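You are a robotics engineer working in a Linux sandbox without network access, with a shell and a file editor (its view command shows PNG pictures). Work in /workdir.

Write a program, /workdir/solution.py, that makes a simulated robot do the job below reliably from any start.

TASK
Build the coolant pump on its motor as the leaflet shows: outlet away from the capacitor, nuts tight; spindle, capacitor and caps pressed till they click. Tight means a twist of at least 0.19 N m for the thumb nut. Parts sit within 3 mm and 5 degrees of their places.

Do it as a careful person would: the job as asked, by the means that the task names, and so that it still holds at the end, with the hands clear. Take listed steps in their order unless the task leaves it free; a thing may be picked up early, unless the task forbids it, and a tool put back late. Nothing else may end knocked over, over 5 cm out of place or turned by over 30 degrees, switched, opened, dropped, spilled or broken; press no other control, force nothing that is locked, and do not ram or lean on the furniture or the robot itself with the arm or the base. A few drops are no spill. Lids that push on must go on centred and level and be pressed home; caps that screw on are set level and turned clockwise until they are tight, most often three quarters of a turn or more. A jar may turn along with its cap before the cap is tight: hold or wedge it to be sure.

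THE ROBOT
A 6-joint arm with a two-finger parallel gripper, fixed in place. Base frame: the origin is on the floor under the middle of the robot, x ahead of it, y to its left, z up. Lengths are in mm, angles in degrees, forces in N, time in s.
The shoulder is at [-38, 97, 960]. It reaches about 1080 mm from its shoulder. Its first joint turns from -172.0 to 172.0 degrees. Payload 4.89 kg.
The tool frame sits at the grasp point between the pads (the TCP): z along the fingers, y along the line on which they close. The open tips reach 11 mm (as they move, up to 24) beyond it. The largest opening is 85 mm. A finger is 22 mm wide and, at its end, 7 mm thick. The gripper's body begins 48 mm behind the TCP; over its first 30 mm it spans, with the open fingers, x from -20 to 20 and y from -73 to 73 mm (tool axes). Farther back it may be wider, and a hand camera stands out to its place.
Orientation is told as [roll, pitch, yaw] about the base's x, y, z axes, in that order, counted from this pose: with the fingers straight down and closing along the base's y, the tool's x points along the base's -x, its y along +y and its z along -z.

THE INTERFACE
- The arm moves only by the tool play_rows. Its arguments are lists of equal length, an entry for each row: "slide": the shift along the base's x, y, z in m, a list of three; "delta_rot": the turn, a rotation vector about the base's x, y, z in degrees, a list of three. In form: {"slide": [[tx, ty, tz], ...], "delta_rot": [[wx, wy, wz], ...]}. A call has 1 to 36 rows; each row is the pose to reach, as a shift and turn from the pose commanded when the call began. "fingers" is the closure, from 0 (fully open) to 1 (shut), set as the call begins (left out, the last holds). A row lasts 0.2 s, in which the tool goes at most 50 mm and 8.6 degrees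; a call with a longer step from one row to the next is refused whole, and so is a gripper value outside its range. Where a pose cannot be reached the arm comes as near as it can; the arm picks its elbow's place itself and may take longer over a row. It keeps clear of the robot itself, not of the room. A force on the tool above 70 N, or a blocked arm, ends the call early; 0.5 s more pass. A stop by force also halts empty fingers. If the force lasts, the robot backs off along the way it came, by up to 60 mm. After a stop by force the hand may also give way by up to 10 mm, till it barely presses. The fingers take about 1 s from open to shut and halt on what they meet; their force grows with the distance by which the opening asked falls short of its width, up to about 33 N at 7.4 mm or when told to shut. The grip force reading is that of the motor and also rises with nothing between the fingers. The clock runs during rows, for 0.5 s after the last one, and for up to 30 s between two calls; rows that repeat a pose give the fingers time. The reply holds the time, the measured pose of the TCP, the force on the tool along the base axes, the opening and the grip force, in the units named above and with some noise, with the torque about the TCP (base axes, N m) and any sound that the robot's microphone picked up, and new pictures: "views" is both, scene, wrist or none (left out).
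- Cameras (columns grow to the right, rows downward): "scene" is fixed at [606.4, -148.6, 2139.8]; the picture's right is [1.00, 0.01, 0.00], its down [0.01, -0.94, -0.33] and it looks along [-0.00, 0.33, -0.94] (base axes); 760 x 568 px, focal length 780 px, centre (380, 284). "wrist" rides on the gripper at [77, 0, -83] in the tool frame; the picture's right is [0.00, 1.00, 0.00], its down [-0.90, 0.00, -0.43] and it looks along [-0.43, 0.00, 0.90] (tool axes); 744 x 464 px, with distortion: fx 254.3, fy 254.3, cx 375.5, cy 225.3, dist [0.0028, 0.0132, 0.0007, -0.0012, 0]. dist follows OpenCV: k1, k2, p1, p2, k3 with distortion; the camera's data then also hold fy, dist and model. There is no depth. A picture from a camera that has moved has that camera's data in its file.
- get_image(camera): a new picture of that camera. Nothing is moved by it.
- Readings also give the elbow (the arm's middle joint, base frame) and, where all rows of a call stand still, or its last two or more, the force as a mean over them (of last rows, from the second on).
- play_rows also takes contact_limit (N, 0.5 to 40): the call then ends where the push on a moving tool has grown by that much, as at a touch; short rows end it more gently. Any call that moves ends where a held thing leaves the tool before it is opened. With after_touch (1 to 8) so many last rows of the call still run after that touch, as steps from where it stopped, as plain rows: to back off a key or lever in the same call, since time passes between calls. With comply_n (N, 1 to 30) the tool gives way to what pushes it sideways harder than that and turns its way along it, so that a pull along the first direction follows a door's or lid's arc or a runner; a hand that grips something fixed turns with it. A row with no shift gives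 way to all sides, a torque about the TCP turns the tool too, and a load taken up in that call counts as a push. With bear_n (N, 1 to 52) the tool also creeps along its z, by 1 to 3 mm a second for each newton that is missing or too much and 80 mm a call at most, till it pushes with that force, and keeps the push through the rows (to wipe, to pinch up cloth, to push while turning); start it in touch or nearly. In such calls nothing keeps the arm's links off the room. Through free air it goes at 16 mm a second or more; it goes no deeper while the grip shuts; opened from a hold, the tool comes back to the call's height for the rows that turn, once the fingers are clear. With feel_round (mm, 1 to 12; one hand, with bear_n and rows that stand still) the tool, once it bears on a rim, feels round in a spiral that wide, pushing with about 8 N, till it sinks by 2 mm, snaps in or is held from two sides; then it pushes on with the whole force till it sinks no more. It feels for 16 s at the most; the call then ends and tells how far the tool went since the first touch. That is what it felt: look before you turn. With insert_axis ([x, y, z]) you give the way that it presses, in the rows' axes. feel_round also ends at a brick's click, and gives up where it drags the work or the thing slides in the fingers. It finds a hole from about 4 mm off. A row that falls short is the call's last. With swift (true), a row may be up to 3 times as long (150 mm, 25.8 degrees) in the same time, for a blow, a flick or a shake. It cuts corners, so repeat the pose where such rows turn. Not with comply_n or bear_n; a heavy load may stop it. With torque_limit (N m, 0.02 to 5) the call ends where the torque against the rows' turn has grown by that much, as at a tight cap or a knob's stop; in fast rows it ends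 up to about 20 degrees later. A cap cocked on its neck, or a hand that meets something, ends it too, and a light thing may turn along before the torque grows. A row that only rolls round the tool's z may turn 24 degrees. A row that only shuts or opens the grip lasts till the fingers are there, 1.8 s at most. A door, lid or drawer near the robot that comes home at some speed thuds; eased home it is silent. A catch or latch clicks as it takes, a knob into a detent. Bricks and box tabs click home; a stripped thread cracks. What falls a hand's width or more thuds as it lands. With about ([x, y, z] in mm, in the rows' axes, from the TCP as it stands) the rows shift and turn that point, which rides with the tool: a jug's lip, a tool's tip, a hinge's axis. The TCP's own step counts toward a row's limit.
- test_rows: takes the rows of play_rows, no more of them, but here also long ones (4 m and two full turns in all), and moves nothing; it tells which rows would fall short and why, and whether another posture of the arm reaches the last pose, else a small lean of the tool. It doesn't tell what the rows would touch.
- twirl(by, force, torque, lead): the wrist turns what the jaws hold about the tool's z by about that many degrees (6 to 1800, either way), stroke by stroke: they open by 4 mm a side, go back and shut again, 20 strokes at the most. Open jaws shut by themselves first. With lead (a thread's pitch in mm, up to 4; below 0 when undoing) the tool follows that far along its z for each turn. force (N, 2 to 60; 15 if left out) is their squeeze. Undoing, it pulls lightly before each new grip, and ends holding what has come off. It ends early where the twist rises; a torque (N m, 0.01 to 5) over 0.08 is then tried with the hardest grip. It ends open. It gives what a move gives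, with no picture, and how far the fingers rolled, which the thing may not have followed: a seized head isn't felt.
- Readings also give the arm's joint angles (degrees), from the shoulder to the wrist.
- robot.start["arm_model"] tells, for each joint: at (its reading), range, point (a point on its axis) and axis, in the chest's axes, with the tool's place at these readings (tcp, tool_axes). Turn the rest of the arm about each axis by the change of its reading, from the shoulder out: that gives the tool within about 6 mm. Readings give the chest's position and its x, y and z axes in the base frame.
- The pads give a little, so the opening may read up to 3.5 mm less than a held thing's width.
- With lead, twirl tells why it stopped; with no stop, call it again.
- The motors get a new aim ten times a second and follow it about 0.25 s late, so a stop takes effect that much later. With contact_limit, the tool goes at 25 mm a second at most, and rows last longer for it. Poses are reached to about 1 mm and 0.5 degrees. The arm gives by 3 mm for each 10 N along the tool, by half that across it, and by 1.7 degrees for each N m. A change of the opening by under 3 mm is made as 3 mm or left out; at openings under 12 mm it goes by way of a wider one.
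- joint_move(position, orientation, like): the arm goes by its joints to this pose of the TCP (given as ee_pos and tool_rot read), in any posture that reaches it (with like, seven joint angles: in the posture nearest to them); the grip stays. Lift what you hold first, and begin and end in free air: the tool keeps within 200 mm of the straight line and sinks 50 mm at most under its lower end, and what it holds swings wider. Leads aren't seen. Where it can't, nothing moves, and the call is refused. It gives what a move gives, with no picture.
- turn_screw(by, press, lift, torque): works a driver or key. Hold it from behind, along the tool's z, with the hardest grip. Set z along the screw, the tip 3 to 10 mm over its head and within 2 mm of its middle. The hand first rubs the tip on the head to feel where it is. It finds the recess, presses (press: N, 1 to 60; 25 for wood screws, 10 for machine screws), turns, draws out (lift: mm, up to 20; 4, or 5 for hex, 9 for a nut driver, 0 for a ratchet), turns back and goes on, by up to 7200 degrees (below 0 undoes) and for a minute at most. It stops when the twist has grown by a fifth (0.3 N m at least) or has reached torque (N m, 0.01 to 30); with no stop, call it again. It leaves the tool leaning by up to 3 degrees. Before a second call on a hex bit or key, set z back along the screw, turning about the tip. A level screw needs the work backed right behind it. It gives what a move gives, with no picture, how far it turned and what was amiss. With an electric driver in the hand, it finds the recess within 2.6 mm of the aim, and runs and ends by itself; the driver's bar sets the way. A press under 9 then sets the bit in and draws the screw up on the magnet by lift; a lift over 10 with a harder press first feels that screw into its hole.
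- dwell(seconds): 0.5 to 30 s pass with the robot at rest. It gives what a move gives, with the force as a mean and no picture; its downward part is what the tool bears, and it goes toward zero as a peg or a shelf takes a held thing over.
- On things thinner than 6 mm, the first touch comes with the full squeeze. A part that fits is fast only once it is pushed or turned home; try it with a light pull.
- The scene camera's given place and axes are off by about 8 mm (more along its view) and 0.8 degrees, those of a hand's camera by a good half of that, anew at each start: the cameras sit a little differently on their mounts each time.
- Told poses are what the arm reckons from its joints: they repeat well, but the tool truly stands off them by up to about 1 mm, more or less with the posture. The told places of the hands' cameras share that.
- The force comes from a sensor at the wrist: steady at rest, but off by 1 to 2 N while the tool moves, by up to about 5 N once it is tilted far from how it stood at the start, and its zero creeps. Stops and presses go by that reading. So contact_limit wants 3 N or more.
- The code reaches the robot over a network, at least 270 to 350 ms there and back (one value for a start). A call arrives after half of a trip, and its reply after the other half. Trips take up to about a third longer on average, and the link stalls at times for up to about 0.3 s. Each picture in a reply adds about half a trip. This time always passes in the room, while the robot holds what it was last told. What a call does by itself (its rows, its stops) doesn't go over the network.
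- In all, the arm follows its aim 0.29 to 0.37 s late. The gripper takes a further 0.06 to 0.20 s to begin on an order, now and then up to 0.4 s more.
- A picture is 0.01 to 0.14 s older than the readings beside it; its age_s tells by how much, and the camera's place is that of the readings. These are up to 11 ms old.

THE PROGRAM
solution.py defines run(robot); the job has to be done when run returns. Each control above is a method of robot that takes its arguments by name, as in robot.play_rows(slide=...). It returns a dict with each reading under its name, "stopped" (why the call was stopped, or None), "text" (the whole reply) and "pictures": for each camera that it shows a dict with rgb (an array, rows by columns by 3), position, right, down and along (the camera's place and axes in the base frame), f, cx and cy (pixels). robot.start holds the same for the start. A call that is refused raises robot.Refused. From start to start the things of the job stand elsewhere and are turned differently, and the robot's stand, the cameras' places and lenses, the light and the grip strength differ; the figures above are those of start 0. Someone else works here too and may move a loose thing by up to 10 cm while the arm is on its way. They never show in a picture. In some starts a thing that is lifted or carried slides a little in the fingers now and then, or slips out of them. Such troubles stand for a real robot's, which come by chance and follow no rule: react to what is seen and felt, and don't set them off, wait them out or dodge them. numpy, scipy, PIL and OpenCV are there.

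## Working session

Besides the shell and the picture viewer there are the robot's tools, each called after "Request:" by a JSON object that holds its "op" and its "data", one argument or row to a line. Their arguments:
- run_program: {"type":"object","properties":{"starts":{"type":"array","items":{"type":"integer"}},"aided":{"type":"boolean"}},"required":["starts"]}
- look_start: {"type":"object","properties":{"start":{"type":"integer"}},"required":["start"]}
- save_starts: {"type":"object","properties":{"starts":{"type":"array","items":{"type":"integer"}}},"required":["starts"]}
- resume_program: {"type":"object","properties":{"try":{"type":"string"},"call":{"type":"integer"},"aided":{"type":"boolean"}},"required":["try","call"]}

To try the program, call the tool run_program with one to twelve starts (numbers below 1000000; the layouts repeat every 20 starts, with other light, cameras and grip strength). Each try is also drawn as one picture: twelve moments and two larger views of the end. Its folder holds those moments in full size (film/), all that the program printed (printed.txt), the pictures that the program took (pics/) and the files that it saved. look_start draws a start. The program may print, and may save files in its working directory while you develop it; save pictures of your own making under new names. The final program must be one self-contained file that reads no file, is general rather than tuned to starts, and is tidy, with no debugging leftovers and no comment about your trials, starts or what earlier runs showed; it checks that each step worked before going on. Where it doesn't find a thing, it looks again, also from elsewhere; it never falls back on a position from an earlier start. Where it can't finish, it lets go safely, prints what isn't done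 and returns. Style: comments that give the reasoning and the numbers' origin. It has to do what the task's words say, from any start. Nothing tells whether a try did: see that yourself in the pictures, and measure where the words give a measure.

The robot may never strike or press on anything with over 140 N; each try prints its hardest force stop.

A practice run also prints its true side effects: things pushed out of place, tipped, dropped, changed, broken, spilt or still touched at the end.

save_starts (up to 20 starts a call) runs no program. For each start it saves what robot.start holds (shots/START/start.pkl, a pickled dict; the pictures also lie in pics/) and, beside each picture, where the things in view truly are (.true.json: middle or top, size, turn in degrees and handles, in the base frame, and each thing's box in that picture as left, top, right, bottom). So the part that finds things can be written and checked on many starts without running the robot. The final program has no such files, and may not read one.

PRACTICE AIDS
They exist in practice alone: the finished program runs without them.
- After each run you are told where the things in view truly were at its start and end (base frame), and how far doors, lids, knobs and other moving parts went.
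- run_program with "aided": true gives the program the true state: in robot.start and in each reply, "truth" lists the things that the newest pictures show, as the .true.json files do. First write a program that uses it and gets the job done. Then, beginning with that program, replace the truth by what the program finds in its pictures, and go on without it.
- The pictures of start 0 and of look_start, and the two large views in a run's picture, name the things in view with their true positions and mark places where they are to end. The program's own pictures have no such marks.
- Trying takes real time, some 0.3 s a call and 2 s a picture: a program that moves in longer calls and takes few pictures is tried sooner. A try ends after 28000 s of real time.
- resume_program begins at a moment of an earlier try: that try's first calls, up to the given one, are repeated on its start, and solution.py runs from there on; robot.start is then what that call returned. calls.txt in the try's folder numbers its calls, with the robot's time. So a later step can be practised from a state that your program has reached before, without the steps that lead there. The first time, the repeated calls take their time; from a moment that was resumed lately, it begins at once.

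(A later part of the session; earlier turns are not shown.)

```bash
cd /workdir && cat src/h_handler.py
```

```text
# ---------------------------------------------------------------------------
# Finding a part, picking it up and setting it down
# ---------------------------------------------------------------------------

# How far the tool may tilt about the line on which it closes before the hand meets the bench: with the camera
# underneath, and with the camera on top. Between the two, a part can be turned by a right angle in one move.
TILTS = (-41.0, 59.0)
TIGHT = -1.2        # the least gap round a grip; a known thing's doubt of 1 mm may be used up, as the hand feels its way
TIP_PLACES = grid(span(9, 0.5), (0,), np.arange(-12, 2, 0.5))


def opening(shape):
    """A part's place is known to about 1.5 mm; this leaves 3.7 mm on either side."""
    return shape.grip + 7.4


def tilt_of(T):
    return float(np.degrees(np.arctan2(T[2, 0], -T[2, 2])))


def way_out(T):
    """The steepest way up that runs along the pads."""
    return unit(Z - T[2, 1] * T[:3, 1])


def straight_grip(part):
    """The tool's pose in the part's frame, coming along its axis. Only on a post can the tips go under its foot."""
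    shape = part.shape
    tips = shape.tips if part.stock else max(shape.tips, 0.7)
    return shift(0, shape.offset, tips + fingertip(shape.grip)) @ DOWN


def slanted_grip(shape, band, slant, rests):
    """The same for a tool that leans against the part's axis, and how deep the band then lies in the pads. The
    pads' corners stay 1.2 mm over the part's lowest point in each of the orientations in which it is to rest."""
    frame = shift(0, shape.offset, np.mean(band)) @ turn(slant * Y)
    tips = TIP_PLACES
    line = apply(turn(-slant * Y), np.outer(np.linspace(*band, 7) - np.mean(band), Z)) - tips[:, None]
    depth = np.minimum(11 - np.abs(line[..., 0]), line[..., 2]).clip(-1, 5).mean(1)
    corners = tips[:, None] + grid((-11, 11), np.array((-1, 1)) * (opening(shape) / 2 + 7), (0,))
    for R in rests:
        depth[apply(R @ frame, corners)[..., 2].min(1) < apply(R, shape.hull)[:, 2].min() + 1.2] = -np.inf
    return frame @ shift(*tips[depth.argmax()]) @ shift(z=fingertip(shape.grip)) @ DOWN, depth.max()


class Handler(Scout):
    def __init__(self, robot):
        super().__init__(robot)
        self.grasp = None       # the held part's pose in the tool frame when the fingers closed
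        self.missed = []        # tool poses at which a grip has failed

    def inspect(self, part):
        """Look closely at a part, and put what is there in its stead. Gives that, or None."""
        bench, views = self.bench, self.close_views(part)
        if part.stock and bench.confirm_stock(part, views):
            return part
        bench.parts.remove(part)
        alike = [shape for shape in dict.fromkeys(bench.wanted) if part.shape.colour in LOOKS[shape.colour]]
        found = bench.identify(alike, part.middle, views, bench.others())
        bench.parts += [found] if found else []
        # This also finds neighbours that have come since the survey, and a part that was moved a little way.
        bench.find_parts(views, part.middle, 70 if found else 130)
        return found

    def find(self, shape, lead=None):
        """A loose part of that shape, as seen from close by. lead is the thing to try first."""
        bench = self.bench
        for attempt, radii in enumerate((None, (480, 720), (420, 600, 800))):
            if attempt == 2:
                bench.stock = [entry for entry in bench.stock if entry[0] is not shape]
            if radii:
                self.survey(radii)
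            seen = []
            for _ in range(8):
                # What was taken for that shape comes first; then whatever else has its colour.
                likely = [part for part in bench.parts if part not in seen and (
                    part.shape is shape or radii and not part.stock and part.shape.colour in LOOKS[shape.colour])]
                if not likely:
                    break
                part = self.inspect(min(likely, key=lambda part: (
                    part is not lead, part.shape is not shape, part.evidence < 2 * part.shape.radius,
                    norm(part.middle - bench.pump.middle))))
                if part and part.shape is shape:
                    return part
                seen.append(part)
        raise Trouble(f"no {shape.name} is to be seen")

    def grips(self, part, slants, goals):
        """The grips that leave room, as (cost, grip, tilt), the best first. At that tilt of the tool, the part
        leans by one of the goals; for a goal of None it is not set down."""
        things, found = self.bench.others(part), []
        level_spin = heading(apply(inverse(pose(part.pose[:3, :3], 0)), Z))
        bands = part.shape.bands[:1 if None in goals else None]
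        for spin, slant, goal, band in itertools.product(level_spin + np.arange(0, 360, 12), slants, goals, bands):
            spun = turn(spin * Z)
            T = part.pose @ spun @ turn(slant * Y) @ DOWN
            tilts = [tilt_of(T)] + ([] if goal is None else [slant + goal * np.sign(tilt_of(T) - slant + 1e-6)])
            if abs(T[2, 1]) > 0.42 or min(tilts) < TILTS[0] or max(tilts) > TILTS[1]:
                continue
            if goal is None and slant == 0:
                grip, depth = straight_grip(part), 5.0
            else:
                grip, depth = slanted_grip(part.shape, band, slant,
                                           [part.pose @ spun] + [turn((tilt - slant) * Y) for tilt in tilts[1:]])
            T = part.pose @ spun @ grip
            room = self.clearance(T, opening(part.shape), things) if depth > 0 else np.array([-np.inf])
            if room.min() > TIGHT and self.arm.reaches(moved(T, 50 * way_out(T))):
                cost = (crowding(room) + (5 - depth) / 2 + 4 * abs(T[2, 1]) + (slant / 50) ** 2
                        + sum(max(tilt / most for most in TILTS) ** 4 for tilt in tilts) + (goal or 0) % 90 / 15
                        + 2 * max(0.5 - room.min(), 0) + abs(wrap(lean_and_yaw(T)[1] - self.facing(T[:3, 3]))) / 400
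                        + 2 * sum(norm((T - M)[:3, 3]) < 12 and angle(T[:3, 0], M[:3, 0]) < 40 for M in self.missed))
                found.append((cost, spun @ grip, None if goal is None else tilts[1]))
        return sorted(found, key=lambda entry: entry[0])

    def pick(self, part, grip):
        arm, bench, shape = self.arm, self.bench, part.shape
        T = part.pose @ grip
        up, width = way_out(T), opening(shape)
        arm.set_fingers(width)
        view = self.look(moved(T, 45 * up))
        share, evidence = match(shape, part.pose, [view], bench.others(part))
        if evidence > -np.inf and share < 0.45 * part.share:
            raise Trouble(f"the {shape.name} has been moved")
        self.missed.append(T)
        arm.settle(moved(T, 32 * up))
        if arm.slide(T, 3.0, contact_limit=4):
            if norm((arm.pose - T)[:3, 3]) > 2.5:
                raise Trouble(f"the fingers met something beside the {shape.name}")
            arm.slide(moved(arm.aim, 1.2 * up))
        arm.set_fingers(0)
        if part.stock:
            bench.stock.remove(part.stock)
            part.stock = None
        if not -4.5 < arm.width - shape.grip < 2.5:
            raise Trouble(f"the fingers did not close on the {shape.name}")
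        # The pads centre the part between them and square it; along them it stays where it lay.
        error = inverse(arm.pose) @ T
        self.grasp = shift(error[0, 3], 0, error[2, 3]) @ turn(turn_between(np.eye(4), error) * Y) @ inverse(grip)
        self.held = Thing(shape, self.grasp)
        bench.parts.remove(part)
        arm.slide(moved(arm.aim, 45 * up), 5.0, views="wrist")
        self.check_hold(self.view())
        self.missed.pop()

    def check_hold(self, view):
        """See how the part sits in the fingers; it may have slid or turned along the pads."""
        held, view.held = self.held, None
        if self.arm.width < held.shape.grip - 4.5:
            raise Trouble(f"the {held.shape.name} is not in the fingers")
        shape, axes, T = held.shape, view.tool[:3, :3], view.tool @ self.grasp
        T = refine(shape, T, [view], (0.6, 0.2, 0.3, 0, 0.5, 1), (3, 2, 1.5, 1.5), axes)
        held.pose, (held.share, _) = inverse(view.tool) @ T, match(shape, T, [view])
        view.held = Thing(shape, T)

    def let_go(self, width, **last):
        """Open the fingers to that width and draw them away."""
        arm = self.arm
        arm.set_fingers(width)
        self.held = None
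        arm.slide(moved(arm.aim, 45 * way_out(arm.aim)), 6.0, **last)

    def free_places(self, tilt):
        """Tool poses with that tilt at which the held part rests on a free spot of the mat, the best first."""
        bench, held, things = self.bench, self.held, self.bench.others()
        plan = Plan(*bench.whole(), 20)
        spots = plan.xy[grown(bench.on_plan(plan), -3)]
        spots = np.c_[spots, np.full(len(spots), BENCH)]
        room = np.min([thing.distance(spots + 5 * Z) for thing in things], 0) - held.shape.radius
        # 580 mm out, the arm can tilt the tool every way.
        costs = (np.abs(np.linalg.norm(self.arm.outward(spots), axis=1) - 580) / 120 - np.minimum(room, 80) / 25
                 + np.linalg.norm(spots - self.arm.aim[:3, 3], axis=1) / 600 + 100 * (room < 12))
        found = []
        for _ in range(8):
            k = costs.argmin()
            for yaw in range(0, 360, 30):
                rest = resting(held.shape, turn(yaw * Z) @ turn(tilt * Y) @ DOWN @ held.pose, spots[k])
                T = rest @ inverse(held.pose)
                room = self.clearance(moved(T, 2 * Z), opening(held.shape), things, loaded=False)
                if costs[k] < 50 and room.min() > 0 and self.arm.reaches(moved(T, 70 * Z)):
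                    found.append((costs[k] + 2 * crowding(room), T))
            costs[np.linalg.norm(spots - spots[k], axis=1) < 50] = np.inf
        return [T for _, T in sorted(found, key=lambda entry: entry[0])]

    def set_down(self, tilt):
        """Set the held part on the mat with the tool at that tilt. Gives it as a thing."""
        arm, bench, shape = self.arm, self.bench, self.held.shape
        for _ in range(4):
            places = self.free_places(tilt)
            if not places:
                break
            view = self.look(moved(places[0], 70 * Z))
            spot = np.r_[apply(places[0] @ self.held.pose, shape.middle)[:2], BENCH]
            ground = spot + grid(*[span(shape.radius + 10, 2)] * 2, (0,))
            u, v = view.project(ground[view.shows(ground)]).round().astype(int).T
            if np.sum((view.colours[v, u] != MAT) & view.free()[v, u]) > 25:
                bench.parts.append(Thing(Shape("something", [Ring(shape.radius, 0, 40)]), shift(*spot)))
                continue
            self.check_hold(view)
            T = resting(shape, places[0] @ self.held.pose, spot) @ inverse(self.held.pose)
            if arm.slide(moved(T, 10 * Z), 5.0, contact_limit=5) or not arm.slide(moved(T, -6 * Z), 1.5, contact_limit=3):
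                raise Trouble(f"the {shape.name} did not come to rest on the mat")
            part = Thing(shape, arm.pose @ self.held.pose, 3.0)
            arm.slide(moved(arm.aim, 0.5 * Z))
            self.let_go(opening(shape))
            bench.parts.append(part)
            return part
        raise Trouble(f"there is no room to set the {shape.name} down")
```

```bash
cd /workdir && cat src/i_job.py dev/job.py dev/show.py dev/d_job.py build.py dev/tools.py
```

```text
# ---------------------------------------------------------------------------
# The job
# ---------------------------------------------------------------------------

class Step:
    """A part and its place on the pump. Heights are those of the part's foot over the bench: it enters at entry,
    is let go at release and is home at seat. A push fit is finished by the fingertips, opened by tips."""

    def __init__(self, shape, entry, seat, at=(0, 0), release=None, tips=None, clicks=False):
        self.shape, self.entry, self.seat, self.at, self.tips, self.clicks = shape, entry, seat, at, tips, clicks
        self.release = seat if release is None else release


SPINDLE_TOP = 134.3
# The leaflet's order. The first washer and the seal are let go where the fingers can follow no farther, and fall
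# into place; a nut rests on the top of its stud.
STEPS = ([Step(CAN, FLANGE, 74.0),
          Step(SPINDLE, 83.4, 77.4, tips=0, clicks=True),
          Step(WASHER, SPINDLE_TOP, 86.5, release=117.0),
          Step(IMPELLER, SPINDLE_TOP, 89.5, tips=11),
          Step(WASHER, SPINDLE_TOP, 125.8),
          Step(SEAL, SPINDLE_TOP, 110.0, release=128.5),
          Step(CASING, STUD_TOP, FLANGE + 0.5, tips=0)]
         + [Step(NUT, STUD_TOP, FLANGE + LUG_TOP, at, release=152.0) for at in STUDS]
         + [Step(CAP, FLANGE + PORT_TOP, 163.5, (x, 0), tips=0, clicks=True) for x in (0, OUTLET_X)]
         + [Step(CAPACITOR, SOCKET_TOP, 76.0, (SOCKET_X, 0), tips=0, clicks=True)])
# Where a part is offered again when it meets the rim. The fits have 0.7 to 1 mm of play.
PECKS = [0 * X] + [radius * level(a) for radius, turns in ((1.0, (0, 180, 90, 270)), (1.7, range(45, 405, 60)))
                   for a in turns]


class Fitter(Handler):
    def __init__(self, robot):
        super().__init__(robot)
        self.bench.wanted = [step.shape for step in STEPS]
        self.built = MOTOR          # the pump with the parts that are done
        self.fast = False           # whether the step's part has clicked, been pressed home or been tightened

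    def expect(self, step, height):
        """Reckon with the step's part on the pump, at that height; None takes it off again."""
        solids = [] if height is None else [solid.shifted(*step.at, height) for solid in step.shape.solids]
        self.bench.pump.shape = Shape("pump", self.built.solids + solids, is_round=False)

    def place(self, step, height, spin=0.0):
        """The pose of the step's part at that height over its seat."""
        return self.bench.pump.pose @ shift(*step.at, height) @ turn(spin * Z)

    def foot(self, part):
        """The height over the bench of a part that has that pose in the tool frame."""
        return (inverse(self.bench.pump.pose) @ self.arm.pose @ part)[2, 3]

    def best_spin(self, step, grip, width, things):
        """The turn of the part about its axis that leaves the hand the most room at the pump, as (cost, spin)."""
        found = [(np.inf, None)]
        for spin in range(0, 360, 15) if step.shape.is_round or not width else (0,):
            low, high = (self.place(step, z, spin) @ grip for z in (step.release + 3, step.entry + 60))
            room = self.clearance(low, width, things, loaded=False)
            if room.min() > 0 and self.arm.reaches(high):
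                away = abs(wrap(lean_and_yaw(low)[1] - self.facing(low[:3, 3])))
                found.append((crowding(room) + away / 400, spin))
        return min(found, key=lambda entry: entry[0])

    def direct_grip(self, step, part):
        """The best grip with which the part can go straight to the pump, as (cost, grip). The two long parts can
        be fitted with a slanted one."""
        found = self.grips(part, span(55, 5) if part.shape in (SPINDLE, CAPACITOR) else (0,), (None,))
        return min([(cost + self.best_spin(step, grip, opening(part.shape), self.bench.others(part))[0], grip)
                    for cost, grip, _ in found[:6]], key=lambda entry: entry[0], default=(np.inf, None))

    def fetch(self, step):
        """Get the part into the hand so that it can be fitted. One that lies on its side, upside down, cramped or
        at the end of the arm's reach is first set down better, turned by a right angle at a time."""
        part = None
        for moves in range(5):
            part = self.find(step.shape, part)
            cost, grip = self.direct_grip(step, part)
            # A grip costs about 1 for each thing that the fingers come close to, and 3 for a slant.
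            found = []
            for goals in ((0, 12), (90, 100), (180,)) if cost > 4.5 + 2 * moves else ():
                if goals[0] < lean(part.pose) + 45:
                    found += [(c + goals[0] / 18, *rest) for c, *rest in self.grips(part, span(180, 5), goals)[:1]]
            found.append((cost - 3, grip, None))
            cost, grip, tilt = min(found, key=lambda entry: entry[0])
            if cost == np.inf:
                raise Trouble(f"there is no way to take hold of the {step.shape.name}")
            self.pick(part, grip)
            if tilt is None:
                return
            part = self.set_down(tilt)
        raise Trouble(f"the {step.shape.name} could not be set upright")

    def hover(self, step, grip, width):
        """Bring the hand to where the part, held by grip(), is 10 mm over its entry. The pump may be moved at any
        time, so it is found again from above everything, and from there. Gives the part's spin."""
        bench = self.bench
        for _ in range(6):
            _, spin = self.best_spin(step, grip(), width, bench.others(bench.pump) + [Thing(self.built, bench.pump.pose, 1)])
            if spin is None:
                raise Trouble("there is no room for the hand at the pump")
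            T, before = self.place(step, step.entry + 10, spin) @ grip(), bench.pump.pose
            near = norm((T - self.arm.aim)[:2, 3]) < 60
            view = self.look(T if near else moved(T, max(self.ceiling - self.lowest(T), 30) * Z))
            if self.held:
                self.check_hold(view)
            bench.follow_pump([view])
            if near and norm((bench.pump.pose - before)[:3, 3]) < 3:
                return spin
        raise Trouble("the pump does not stay in its place")

    def insert(self, step):
        """Lower the held part into its place, as far as a grip can push it, and let go."""
        arm, held, clicks = self.arm, self.held, self.arm.clicks
        spin = self.hover(step, lambda: inverse(held.pose), opening(step.shape))
        # The pads hold about 20 N along the part, and the arm gives 1 mm for each 2.6 N.
        push = 4 if step.tips is None else 14
        inside = max(step.entry - 3.5, step.release + 0.7)
        for peck in PECKS:
            arm.settle(moved(self.place(step, step.entry + 4, spin), peck) @ inverse(held.pose))
            for height, row in ((max(step.entry - 4, step.release), 1.0), (step.release, 2.0)):
                way = height - push / 2.6 - (inverse(self.bench.pump.pose) @ arm.aim @ held.pose)[2, 3]
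                touched = way < -0.1 and arm.slide(moved(arm.aim, way * Z), row, contact_limit=push)
                log('lower', touched, self.foot(held.pose), arm.force, 'off', (inverse(self.place(step, 0)) @ arm.pose @ held.pose)[:2, 3], arm.clicks - clicks)
                if touched:
                    break
            if self.foot(held.pose) < inside:
                break
        else:
            raise Trouble(f"the {step.shape.name} does not go in")
        self.fast = arm.clicks > clicks if step.clicks else step.tips is None
        self.expect(step, step.seat if step.tips is None else self.foot(held.pose))
        if step.shape is NUT:
            self.tighten(step)
        if step.shape is SEAL:
            arm.slide(moved(arm.aim, 0.7 * Z))
        self.let_go(max(arm.width, opening(step.shape) - 2))

    def tighten(self, step):
        """The studs have a pitch of 1.25 mm, and a nut goes down by 8 mm, so six and a half turns are needed."""
        self.fast = False
        for _ in range(5):
            stop = self.arm.call("twirl", by=1440, torque=0.25, lead=1.25, force=20)
            log('twirl', stop, self.arm.reply['fingers rolled'], self.foot(self.held.pose), self.arm.reply['moment'])
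            if stop:
                self.fast = "rose to the torque" in stop
                break

    def press(self, step):
        """Push the part home with the fingertips."""
        arm, clicks = self.arm, self.arm.clicks
        grip = shift(z=step.shape.height + fingertip(step.tips)) @ DOWN
        arm.set_fingers(step.tips)
        spin = self.hover(step, lambda: grip, step.tips)
        arm.slide(self.place(step, step.seat - 2, spin) @ grip, 2.0, contact_limit=4)
        log('press touch', self.foot(inverse(grip)))
        for force in (25, 38, 52, 52):
            arm.bear(force)
            arm.slide(moved(arm.aim, -12 * Z), 1.0, contact_limit=4)
            log('pressed', force, self.foot(inverse(grip)), arm.width, arm.clicks - clicks)
            home = self.foot(inverse(grip)) < step.seat + 1.5
            self.fast = arm.clicks > clicks or home and (force == 52 or not step.clicks)
            if self.fast:
                break
        self.expect(step, self.foot(inverse(grip)))
        # Under the push, open tips may have closed in on the spindle.
        self.let_go(step.tips and 20)

    def centre_seal(self):
        """The seal is as wide as the can's flange under it, so closing the fingers on both, along the pump's
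        two axes, slides it off the lip on which it has caught."""
        arm = self.arm
        arm.set_fingers(CAN.grip + 16)
        for spin in (0, 90):
            low = [self.bench.pump.pose @ shift(z=FLANGE + 3 + fingertip(CAN.grip)) @ turn((spin + half) * Z) @ DOWN
                   for half in (0, 180)]
            T = min(low, key=lambda T: abs(wrap(lean_and_yaw(T)[1] - self.facing(T[:3, 3]))))
            self.goto(moved(T, 55 * Z))
            if arm.slide(T, 3.0, contact_limit=4):
                raise Trouble("the fingers met something beside the seal")
            arm.set_fingers(CAN.grip - 1)
            self.let_go(CAN.grip + 16)

    def locate(self, step):
        """The step's part as two pictures show it on the pump, from the side and from above; None if it is not there."""
        bench, shape = self.bench, step.shape
        for _ in range(3):
            top = apply(self.place(step, max(step.entry + shape.height, bench.pump.shape.height) + 45), 0 * Z)
            yaw = lean_and_yaw(self.arm.aim)[1] if tilt_of(self.arm.aim) < 10 else self.facing(top)
            views = [self.look(self.arm.within_reach(pointing_down(yaw, top) @ shift(*offset)))
                     for offset in ((0, 20, 0), (-70, -20, 0))]
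            before = bench.pump.pose
            bench.follow_pump(views)
            if norm((bench.pump.pose - before)[:3, 3]) < 3:
                break
        others = [Thing(self.built, bench.pump.pose)]
        poses = [self.place(step, z) for z in np.arange(step.seat, step.entry + 4, 3.0)]
        aside = span(8 if shape is SEAL else 2, 1)
        fits = [refine(shape, T, views, (1, 1, 2, 2, 2, 1), (3, 2, 1.5, 1.5), others=others)
                for _, T in search(shape, poses, grid(aside, aside, span(1, 1)), views, others)[:3]]
        part = Thing(shape, max(fits, key=lambda T: match(shape, T, views, others)[1]))
        part.share, colour = match(shape, part.pose, views, others)[0], own_colour(shape, part.pose, views, ())
        log('locate', (inverse(self.place(step, step.seat)) @ part.pose)[:3, 3], lean(part.pose), part.share, colour)
        there = part.share > 0.35 and colour > 0.45
        self.expect(step, part.pose[2, 3] - bench.pump.pose[2, 3] if there else None)
        return part if there else None

    def finish(self, step, part):
        """Do what the part on the pump still needs. True if that is nothing."""
        off = (inverse(self.place(step, step.seat)) @ part.pose)[:3, 3]
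        if self.fast and norm(off[:2]) < 2.2 and abs(off[2]) < 2.5 and lean(part.pose) < 4:
            return True
        if step.shape is SEAL:
            self.centre_seal()
        elif step.tips is not None:
            self.press(step)
        else:
            raise RuntimeError('not in place')
        return False

    def recover(self, step):
        """Get clear of whatever has gone wrong, and look at everything again."""
        arm = self.arm
        if self.held and not -4.5 < arm.width - self.held.shape.grip < 2.5:
            self.held = None
        if not self.held:
            arm.set_fingers(arm.width + 4)
        arm.slide(moved(arm.aim, max(self.ceiling - self.lowest(arm.aim), 0) * way_out(arm.aim)), 6.0)
        self.survey()

    def do(self, step):
        offered, troubles = False, 0
        for _ in range(16):
            try:
                if self.held:
                    offered = True
                    self.insert(step)
                elif offered and (part := self.locate(step)):
                    if self.finish(step, part):
                        self.expect(step, step.seat)
                        self.built = self.bench.pump.shape
                        self.bench.wanted.remove(step.shape)
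                        return
                else:
                    offered = False
                    self.fetch(step)
            except Trouble as trouble:
                print(f"{step.shape.name}: {trouble}")
                troubles += 1
                if troubles > 3:
                    raise
                self.recover(step)
        raise Trouble(f"the {step.shape.name} does not come into its place")


"""dev driver: runs the steps, logs against the truth, pickles the state after each step (state_K.pkl)."""
from dev.rec import *
import glob,os,io,traceback,json
G={}
LOG=[]
def log(*a):
    fm=lambda x:f'{x:.2f}' if isinstance(x,float) else '('+' '.join(map(fm,x))+')' if isinstance(x,tuple) else str(x)
    s=' '.join(map(fm,a))
    f=G.get('fitter'); pre=f"[{G['rec'].n} {f.arm.reply['t']:.0f}] " if f else ''
    open('log.txt','a').write(pre+s+'\n')
NAMES={'magnet can':'magnet can','spindle':'ceramic spindle','thrust washer':'thrust washer','impeller':'magnet impeller','seal':'casing seal','casing':'pump casing','thumb nut':'thumb nut','port cap':'port cap','capacitor':'motor capacitor'}
def versus(g,shape,T):
    """estimate minus truth (aided only)"""
    tr=G['rec'].truth
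    m=g['apply'](T,shape.middle+((17.5,0,0) if shape.name=='casing' else 0))
    c=[t for t in tr or [] if t['name']==NAMES.get(shape.name)]
    if not c: return f"at {m} lean {g['lean'](T):.0f}"
    t=min(c,key=lambda t:np.linalg.norm(m-t['centre']))
    return f"at {m} err {m-t['centre']} lean {g['lean'](T):.0f}/{t['tilt']}"
def save(g,f,k):
    class P(pickle.Pickler):
        def persistent_id(s,o):
            if type(o).__name__=='Shape':
                for n,v in g.items():
                    if v is o: return ('g',n)
                return ('new',o.name,[(type(x).__name__,x.__dict__) for x in o.solids],o.colour)
            if type(o).__name__=='Thing': return ('thing',id(o),o.__dict__)
    P(open(f'state_{k}.pkl','wb')).dump(dict(bench=f.bench.__dict__,mount=f.lens.mount,gains=f.lens.gains,k=k,n=G['rec'].n,t=f.arm.reply['t'],pos=f.arm.reply['ee_pos']))
def load(g,path):
    seen={}
    class U(pickle.Unpickler):
        def persistent_load(s,p):
            if p[0]=='g': return g[p[1]]
            if p[0]=='new':
                so=[]
                for n,d in p[2]: x=object.__new__(g[n]); x.__dict__.update(d); so.append(x)
                return g['Shape'](p[1],so,p[3],is_round=False)
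            if p[1] not in seen:
                x=g['Thing'](p[2]['shape'],p[2]['pose']); x.__dict__.update(p[2]); seen[p[1]]=x
            return seen[p[1]]
    return U(open(path,'rb')).load()
def instrument(g,f):
    def wrap(obj,name,after):
        fn=getattr(obj,name)
        def w(*a,**k):
            old=G['rec'].tag; G['rec'].tag=(old+'/'+name)[-60:]
            try: r=fn(*a,**k)
            except g['Trouble'] as e: log(name,'TROUBLE',e); raise
            finally: G['rec'].tag=old
            after(r,*a,**k); return r
        setattr(obj,name,w)
    wrap(f,'survey',lambda r,*a:log('survey',[(p.shape.name[:6],*p.middle[:2].round().astype(int).tolist()) for p in f.bench.parts]))
    wrap(f,'inspect',lambda r,p:log('inspect',p.shape.name,'->',r and f"{r.shape.name} {versus(g,r.shape,r.pose)} sh {r.share:.2f} ev {r.evidence:.0f}"))
    wrap(f,'pick',lambda r,p,gr:log('picked tilt',g['tilt_of'](p.pose@gr),'slant',g['tilt_of'](gr),'width',f.arm.width))
    wrap(f,'set_down',lambda r,t:log('set down tilt',t,versus(g,r.shape,r.pose)))
    wrap(f,'recover',lambda r,*a:log('recovered')); wrap(f,'insert',lambda r,*a:None); wrap(f,'centre_seal',lambda r:log('centred'))
    fn=f.check_hold
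    def ch(view):
        b=f.grasp; m=f.held.shape.middle; fn(view); a=f.held.pose
        log('hold d',g['apply'](a,m)-g['apply'](b,m),g['turn_between'](b,a),'sh',f.held.share,'w',f.arm.width,versus(g,f.held.shape,view.tool@a))
        G['holds'].append((G['rec'].n,f.held.shape.name,b,a))
    f.check_hold=ch; G['holds']=[]
    fp=f.bench.follow_pump
    def follow(*a,**k):
        b=f.bench.pump.pose; fp(*a,**k); p=f.bench.pump
        log('pump d',(p.pose-b)[:3,3],g['turn_between'](b,p.pose)[2],'sh',p.share)
    f.bench.follow_pump=follow
def begin(robot,g):
    rec=G['rec']=Rec(robot); f=G['fitter']=g['Fitter'](rec); k=0
    f.bench.wanted=[s.shape for s in g['STEPS']]
    if robot.start['t']>0:
        start=os.getcwd().split('start')[-1]
        for p in sorted(glob.glob(f'/workdir/runs/*_start{start}/state_*.pkl'),reverse=True):
            st=load(g,p)
            if abs(st['t']-robot.start['t'])<1e-3 and np.allclose(st['pos'],robot.start['ee_pos'],atol=.3): break
        else: raise Exception('no state for t=%s'%robot.start['t'])
        f.bench.__dict__.update({a:b for a,b in st['bench'].items() if not callable(b)}); f.lens.mount=st['mount']; f.lens.gains=st['gains']; k=st['k']; rec.n=st['n']; f.built=f.bench.pump.shape
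    return rec,f,k
def drive(robot,g,last=14):
    rec,f,k0=begin(robot,g); t=time.time(); k=k0
    instrument(g,f); follow=f.bench.__dict__['follow_pump']
    def checkpoint(k):
        del f.bench.__dict__['follow_pump']; save(g,f,k); f.bench.follow_pump=follow; log('== state',k,'call',rec.n,'real',round(time.time()-t))
    try:
        if not f.bench.pump: f.survey(); checkpoint(0)
        for k in range(k0,last):
            rec.tag=str(k); f.do(g['STEPS'][k]); checkpoint(k+1)
        print('all done')
    except Exception as e:
        print('step',k,repr(e)); log(traceback.format_exc()[-900:])
    finally:
        print('t',f.arm.reply['t'],'real',round(time.time()-t),'in calls',round(rec.wall),'pics',len(rec.shots))
        rec.save(); pickle.dump(dict(mount=f.lens.mount,gains=f.lens.gains,holds=G['holds']),open('lens.pkl','wb'))
from dev.tools import *
from dev import job
import core,glob
np.set_printoptions(precision=2,suppress=True,linewidth=160)
def openrun(d):
    S=pickle.load(open(f'runs/{d}/shots.pkl','rb')); L=pickle.load(open(f'runs/{d}/lens.pkl','rb'))
    lens=Lens(S[0][2]['pictures']['wrist']); lens.mount=L['mount']; lens.gains=L['gains']
    return {c:r for _,c,r in S},lens,L
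def state(d,k):
    st=job.load(vars(core),f'runs/{d}/state_{k}.pkl'); b=Bench(); b.__dict__.update(st['bench']); return b,st
def logged(d,word): return [(int(l[1:].split()[0]),l) for l in open(f'runs/{d}/log.txt') if l[0]=='[' and word in l]
import sys; sys.path.insert(0,'/workdir')
from dev.job import *
def run(robot): drive(robot,globals())
import glob,sys
s=''.join(open(f).read() for f in sorted(glob.glob('/workdir/src/*.py')))
open('/workdir/core.py','w').write(s)
if len(sys.argv)>1:
    extra='' if sys.argv[1]=='final' else open(sys.argv[1]).read()
    open('/workdir/solution.py','w').write((s+extra).rstrip()+'\n')
import sys,pickle; sys.path.insert(0,'/workdir')
from core import *
def crop(v,c,rad,size=380,models=(),gamma=1,label='',rgb=None):
    d=np.array(c)-v.eye; z=unit(d); x=v.camera[:3,0]; x=-unit(x-z*(z@x)); y=np.cross(z,x)
    k=rad/norm(d)/(size/2); g=(np.arange(size)-size/2)*k
    r=z+g[None,:,None]*x+g[:,None,None]*y
    uv=v.project(v.eye+r*100).astype('f4')
    im=cv2.remap(v.image if rgb is None else rgb,uv[...,0],uv[...,1],cv2.INTER_CUBIC)[:,:,::-1]
    im=(255*(np.clip(im,0,255)/255.)**gamma).astype('u1').copy()
    for solids,T in models:
        P,_=visible_edges(solids,T,v,1.5); W=apply(T,P)-v.eye
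        for a,b in zip(W@x/(W@z)/k+size/2,W@y/(W@z)/k+size/2): cv2.circle(im,(int(round(a*8)),int(round(b*8))),8,(255,0,255),-1,cv2.LINE_AA,3)
    cv2.putText(im,str(label),(3,14),0,.45,(0,0,255),1); return im
def sheet(ims,name='/workdir/v/a.png',cols=4):
    ims=list(ims)
    while len(ims)%cols: ims.append(ims[0]*0)
    cv2.imwrite(name,np.vstack([np.hstack(ims[i:i+cols]) for i in range(0,len(ims),cols)]))
def fitdims(make,dims,T,views,free,posefree=(0,1,2,5),reaches=(6,4,3,2,1.5,1.5,1.5),lens=None,pitch=1.5,verbose=True):
    """offline: fit dims + pose (+mount)"""
    dims=dict(dims)
    for reach in reaches:
        n=len(free)+len(posefree)+(6 if lens else 0); H=np.eye(n)*.05; g=np.zeros(n); tot=[]
        for v in views:
            def pts(dm):
                eye=apply(inverse(T),v.eye); base=make(dims); cur=make(dm); out=[]
                for s0,s1 in zip(base,cur):
                    for a,b in zip(s0.edges(eye,pitch),s1.edges(eye,pitch)): out.append(b if len(a[0])==len(b[0]) else a)
                return np.vstack([p for p,_ in out]),np.vstack([t for _,t in out])
            P,Tn=pts(dims); W=apply(T,P); keep=v.shows(W)&~hidden_by(make(dims),T,W,v.eye)
            if keep.sum()<5: continue
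            uv=v.project(W[keep]); nr=unit(v.project(apply(T,P+.1*Tn)[keep])-uv)[:,::-1]*(1,-1)
            off,st=find_edges(v,uv,nr,reach); J=[];e=1e-3
            for k in free:
                J.append(((v.project(apply(T,pts({**dims,k:dims[k]+e})[0][keep]))-uv)*nr).sum(1)/e)
            def D(k):
                x=np.zeros(6);x[k]=e; return shift(*x[:3])@turn(x[3:])
            for k in posefree: J.append(((v.project(apply(T@D(k),P[keep]))-uv)*nr).sum(1)/e)
            if lens:
                for k in range(6): J.append(((lens.pixels(apply(inverse(v.camera@D(k)),W[keep]))-uv)*nr).sum(1)/e)
            J=np.array(J).T; w=st/(1+(off/(reach*.4))**2); H+=J.T@(J*w[:,None]); g+=J.T@(w*off); tot.append((np.average(np.abs(off),weights=w+1e-9).round(2),(st*np.exp(-off**2/2)).mean().round(2)))
        x=np.linalg.solve(H,g)
        for k,d in zip(free,x): dims[k]+=d
        y=np.zeros(6); y[list(posefree)]=x[len(free):len(free)+len(posefree)]; T=T@shift(*y[:3])@turn(y[3:])
        if lens: lens.mount=lens.mount@shift(*x[-6:-3])@turn(x[-3:])
    if verbose: print({k:round(float(dims[k]),2) for k in free},T[:3,3].round(2),round(heading(T[:3,0]),2),round(lean(T),2),[(float(a),float(b)) for a,b in tot])
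    return dims,T
def mount(x): return shift(*x[:3])@pose(turn(x[3:])[:3,:3]@NOMINAL_MOUNT[:3,:3],NOMINAL_MOUNT[:3,3])
def unmount(M): return np.r_[M[:3,3]-NOMINAL_MOUNT[:3,3],turn_between(NOMINAL_MOUNT,M)].round(2)
```

```bash
cd /workdir && ls runs | grep 026; cat runs/026_start0/log.txt | cut -c1-200 | tail -120; cat dev/rec.py
```

```text
026_start0
026_start1
026_start12
026_start14
026_start4
026_start7
026_start8
026_start9
[482 2243] bear 25  [-5.7 -1.9 23.2] 0.00 4
[484 2246] pressed 25 80.56 0.00 0
[485 2251] bear 38  [-7.7 -3.2 34.3] 0.00 4
[487 2255] pressed 38 80.56 0.00 0
[488 2259] bear 52  [-9.5 -4.5 45.5] 0.00 4
[490 2263] pressed 52 80.56 0.00 0
[491 2268] bear 52  [-9.6 -4.6 45.2] 0.00 4
[493 2271] pressed 52 80.56 0.00 0
[497 2280] pump d [-0.1  0.   0. ] 0.01 sh 0.57
[497 2280] locate [-3.6 -0.   3.8] 0.38 0.64 0.99
[499 2284] pump d [0. 0. 0.] -0.01 sh 0.57
[500 2287] pump d [0.1 0.2 0. ] -0.02 sh 0.50
[501 2291] press touch 80.46
[502 2296] bear 25  [-5.6 -2.2 23.1] 0.00 4
[504 2299] pressed 25 80.46 0.00 0
[505 2304] bear 38  [-7.7 -3.5 34.1] 0.00 4
[507 2308] pressed 38 80.46 0.00 0
[508 2312] bear 52  [-9.6 -4.8 45.3] 0.00 4
[510 2316] pressed 52 80.46 0.00 0
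[511 2320] bear 52  [-9.6 -4.7 45.4] 0.00 4
[513 2324] pressed 52 80.46 0.00 0
[517 2333] pump d [-0.  -0.3  0. ] -0.01 sh 0.58
[517 2333] locate [-2.5  0.4  3.6] 1.47 0.63 0.99
[519 2337] pump d [0.  0.2 0. ] 0.03 sh 0.57
[520 2340] pump d [0.2 0.2 0. ] -0.05 sh 0.51
[521 2344] press touch 80.66
[522 2349] bear 25  [-4.9 -2.4 23.1] 0.00 4
[524 2352] pressed 25 80.66 0.00 0
[525 2357] bear 38  [-7.  -3.6 34.2] 0.00 4
[527 2360] pressed 38 80.66 0.00 0
[528 2365] bear 52  [-9.  -5.  45.5] 0.00 4
[530 2368] pressed 52 80.66 0.00 0
[531 2373] bear 52  [-8.8 -4.9 45.5] 0.00 4
[533 2377] pressed 52 80.66 0.00 0
[537 2385] pump d [-0.2 -0.4  0. ] -0.04 sh 0.58
[537 2385] locate [-3.9 -0.1  3.6] 0.20 0.65 0.99
[539 2390] pump d [0.1 0.2 0. ] 0.07 sh 0.57
[540 2393] pump d [0.1 0.3 0. ] -0.06 sh 0.51
[541 2397] press touch 80.66
[542 2401] bear 25  [-4.8 -3.3 23. ] 0.00 4
[544 2405] pressed 25 80.66 0.00 0
[545 2409] bear 38  [-6.8 -4.6 34.1] 0.00 4
[547 2413] pressed 38 80.66 0.00 0
[548 2418] bear 52  [-8.8 -5.8 45.3] 0.00 4
[550 2421] pressed 52 80.66 0.00 0
[551 2426] bear 52  [-8.9 -5.9 45.4] 0.00 4
[553 2430] pressed 52 80.66 0.00 0
[557 2438] pump d [-0.1 -0.4  0. ] 0.04 sh 0.57
[557 2438] locate [-2.3  0.4  3.2] 1.83 0.64 0.99
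[559 2442] pump d [-0.   0.2  0. ] -0.03 sh 0.57
[560 2446] pump d [0.1 0.1 0. ] -0.05 sh 0.52
[561 2449] press touch 80.56
[562 2454] bear 25  [-5.2 -1.9 23.1] 0.00 4
[564 2457] pressed 25 80.56 0.00 0
[565 2462] bear 38  [-7.3 -3.1 34.2] 0.00 4
[567 2465] pressed 38 80.56 0.00 0
[568 2470] bear 52  [-9.2 -4.4 45.6] 0.00 4
[570 2474] pressed 52 80.56 0.00 0
[571 2478] bear 52  [-9.2 -4.4 45.7] 0.00 4
[573 2482] pressed 52 80.56 0.00 0
[577 2491] pump d [ 0.  -0.2  0. ] 0.03 sh 0.58
[577 2491] locate [-4.1 -0.   3.5] 0.24 0.66 0.99
[579 2495] pump d [0.1 0.2 0. ] 0.01 sh 0.57
[580 2498] pump d [-0.2  0.   0. ] -0.08 sh 0.51
[581 2502] press touch 80.56
[582 2507] bear 25  [-5.6 -2.8 23.2] 0.00 4
[584 2510] pressed 25 80.56 0.00 0
[585 2514] bear 38  [-7.6 -3.9 34.3] 0.00 4
[587 2518] pressed 38 80.56 0.00 0
[588 2522] bear 52  [-9.6 -5.1 45.6] 0.00 4
[590 2526] pressed 52 80.56 0.00 0
[591 2531] bear 52  [-9.5 -5.  45.5] 0.00 4
[593 2535] pressed 52 80.56 0.00 0
[597 2543] pump d [-0.  -0.2  0. ] 0.03 sh 0.58
[597 2543] locate [-2.8  0.5  2.6] 1.21 0.65 0.99
[599 2547] pump d [0.2 0.3 0. ] -0.01 sh 0.57
[600 2550] pump d [ 0.1 -0.  -0. ] -0.00 sh 0.51
[601 2554] press touch 80.56
[602 2559] bear 25  [-5.6 -2.6 23. ] 0.00 4
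[604 2562] pressed 25 80.56 0.00 0
[605 2567] bear 38  [-7.7 -4.  34.1] 0.00 4
[607 2570] pressed 38 80.56 0.00 0
[608 2575] bear 52  [-9.8 -5.2 45.5] 0.00 4
[610 2579] pressed 52 80.56 0.00 0
[611 2583] bear 52  [-9.8 -5.1 45.5] 0.00 4
[613 2587] pressed 52 80.56 0.00 0
[617 2596] pump d [-0.3 -0.3  0. ] -0.03 sh 0.58
[617 2596] locate [-3.6  0.2  3.9] 0.27 0.66 0.99
[619 2600] pump d [0.2 0.1 0. ] 0.06 sh 0.58
[620 2603] pump d [-0.   0.1  0. ] -0.11 sh 0.50
[621 2607] press touch 80.46
[622 2612] bear 25  [-5.1 -2.5 22.9] 0.00 4
[624 2615] pressed 25 80.46 0.00 0
[625 2620] bear 38  [-7.2 -3.8 34.3] 0.00 4
[627 2623] pressed 38 80.46 0.00 0
[628 2628] bear 52  [-9.1 -5.  45.3] 0.00 4
[630 2632] pressed 52 80.46 0.00 0
[631 2636] bear 52  [-9.2 -5.  45.4] 0.00 4
[633 2640] pressed 52 80.46 0.00 0
[637 2648] pump d [-0.1 -0.2  0. ] 0.02 sh 0.58
[637 2648] locate [-3.8  0.1  3.6] 0.16 0.64 0.99
[639 2653] pump d [0.1 0.2 0. ] 0.03 sh 0.57
[640 2656] pump d [ 0.2 -0.1  0. ] -0.06 sh 0.50
[641 2660] press touch 80.66
[642 2665] bear 25  [-4.6 -2.8 23. ] 0.00 4
[644 2668] pressed 25 80.66 0.00 0
[645 2672] bear 38  [-6.7 -4.1 34.2] 0.00 4
[647 2676] pressed 38 80.66 0.00 0
[648 2680] bear 52  [-8.7 -5.2 45.1] 0.00 4
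[650 2684] pressed 52 80.66 0.00 0
[651 2689] bear 52  [-9.  -5.1 45.3] 0.00 4
[653 2693] pressed 52 80.66 0.00 0
[655 2697] Traceback (most recent call last):
  File "/workdir/dev/job.py", line 87, in drive
    rec.tag=str(k); f.do(g['STEPS'][k]); checkpoint(k+1)
                    ~~~~^^^^^^^^^^^^^^^
  File "solution.py", line 1745, in do
    raise Trouble(f"the {step.shape.name} does not come into its place")
<run_path>.Trouble: the capacitor does not come into its place

"""dev: records every reply that has a picture; prints truth comparisons."""
import pickle,time,copy
import numpy as np
np.set_printoptions(precision=1,suppress=True,linewidth=170)
class Rec:
    def __init__(s,robot,n=0):
        s.robot=robot; s.start=robot.start; s.Refused=robot.Refused; s.shots=[]; s.n=n; s.tag=''; s.truth=robot.start.get('truth'); s.wall=0
    def __getattr__(s,name):
        f=getattr(s.robot,name)
        def g(**kw):
            t=time.time(); r=f(**kw); s.n+=1; s.wall+=time.time()-t
            if r.get('pictures'): s.shots.append((s.tag,s.n,r)); s.truth=r.get('truth')
            return r
        return g
    def save(s,name='shots.pkl'): pickle.dump(s.shots,open(name,'wb'))
```

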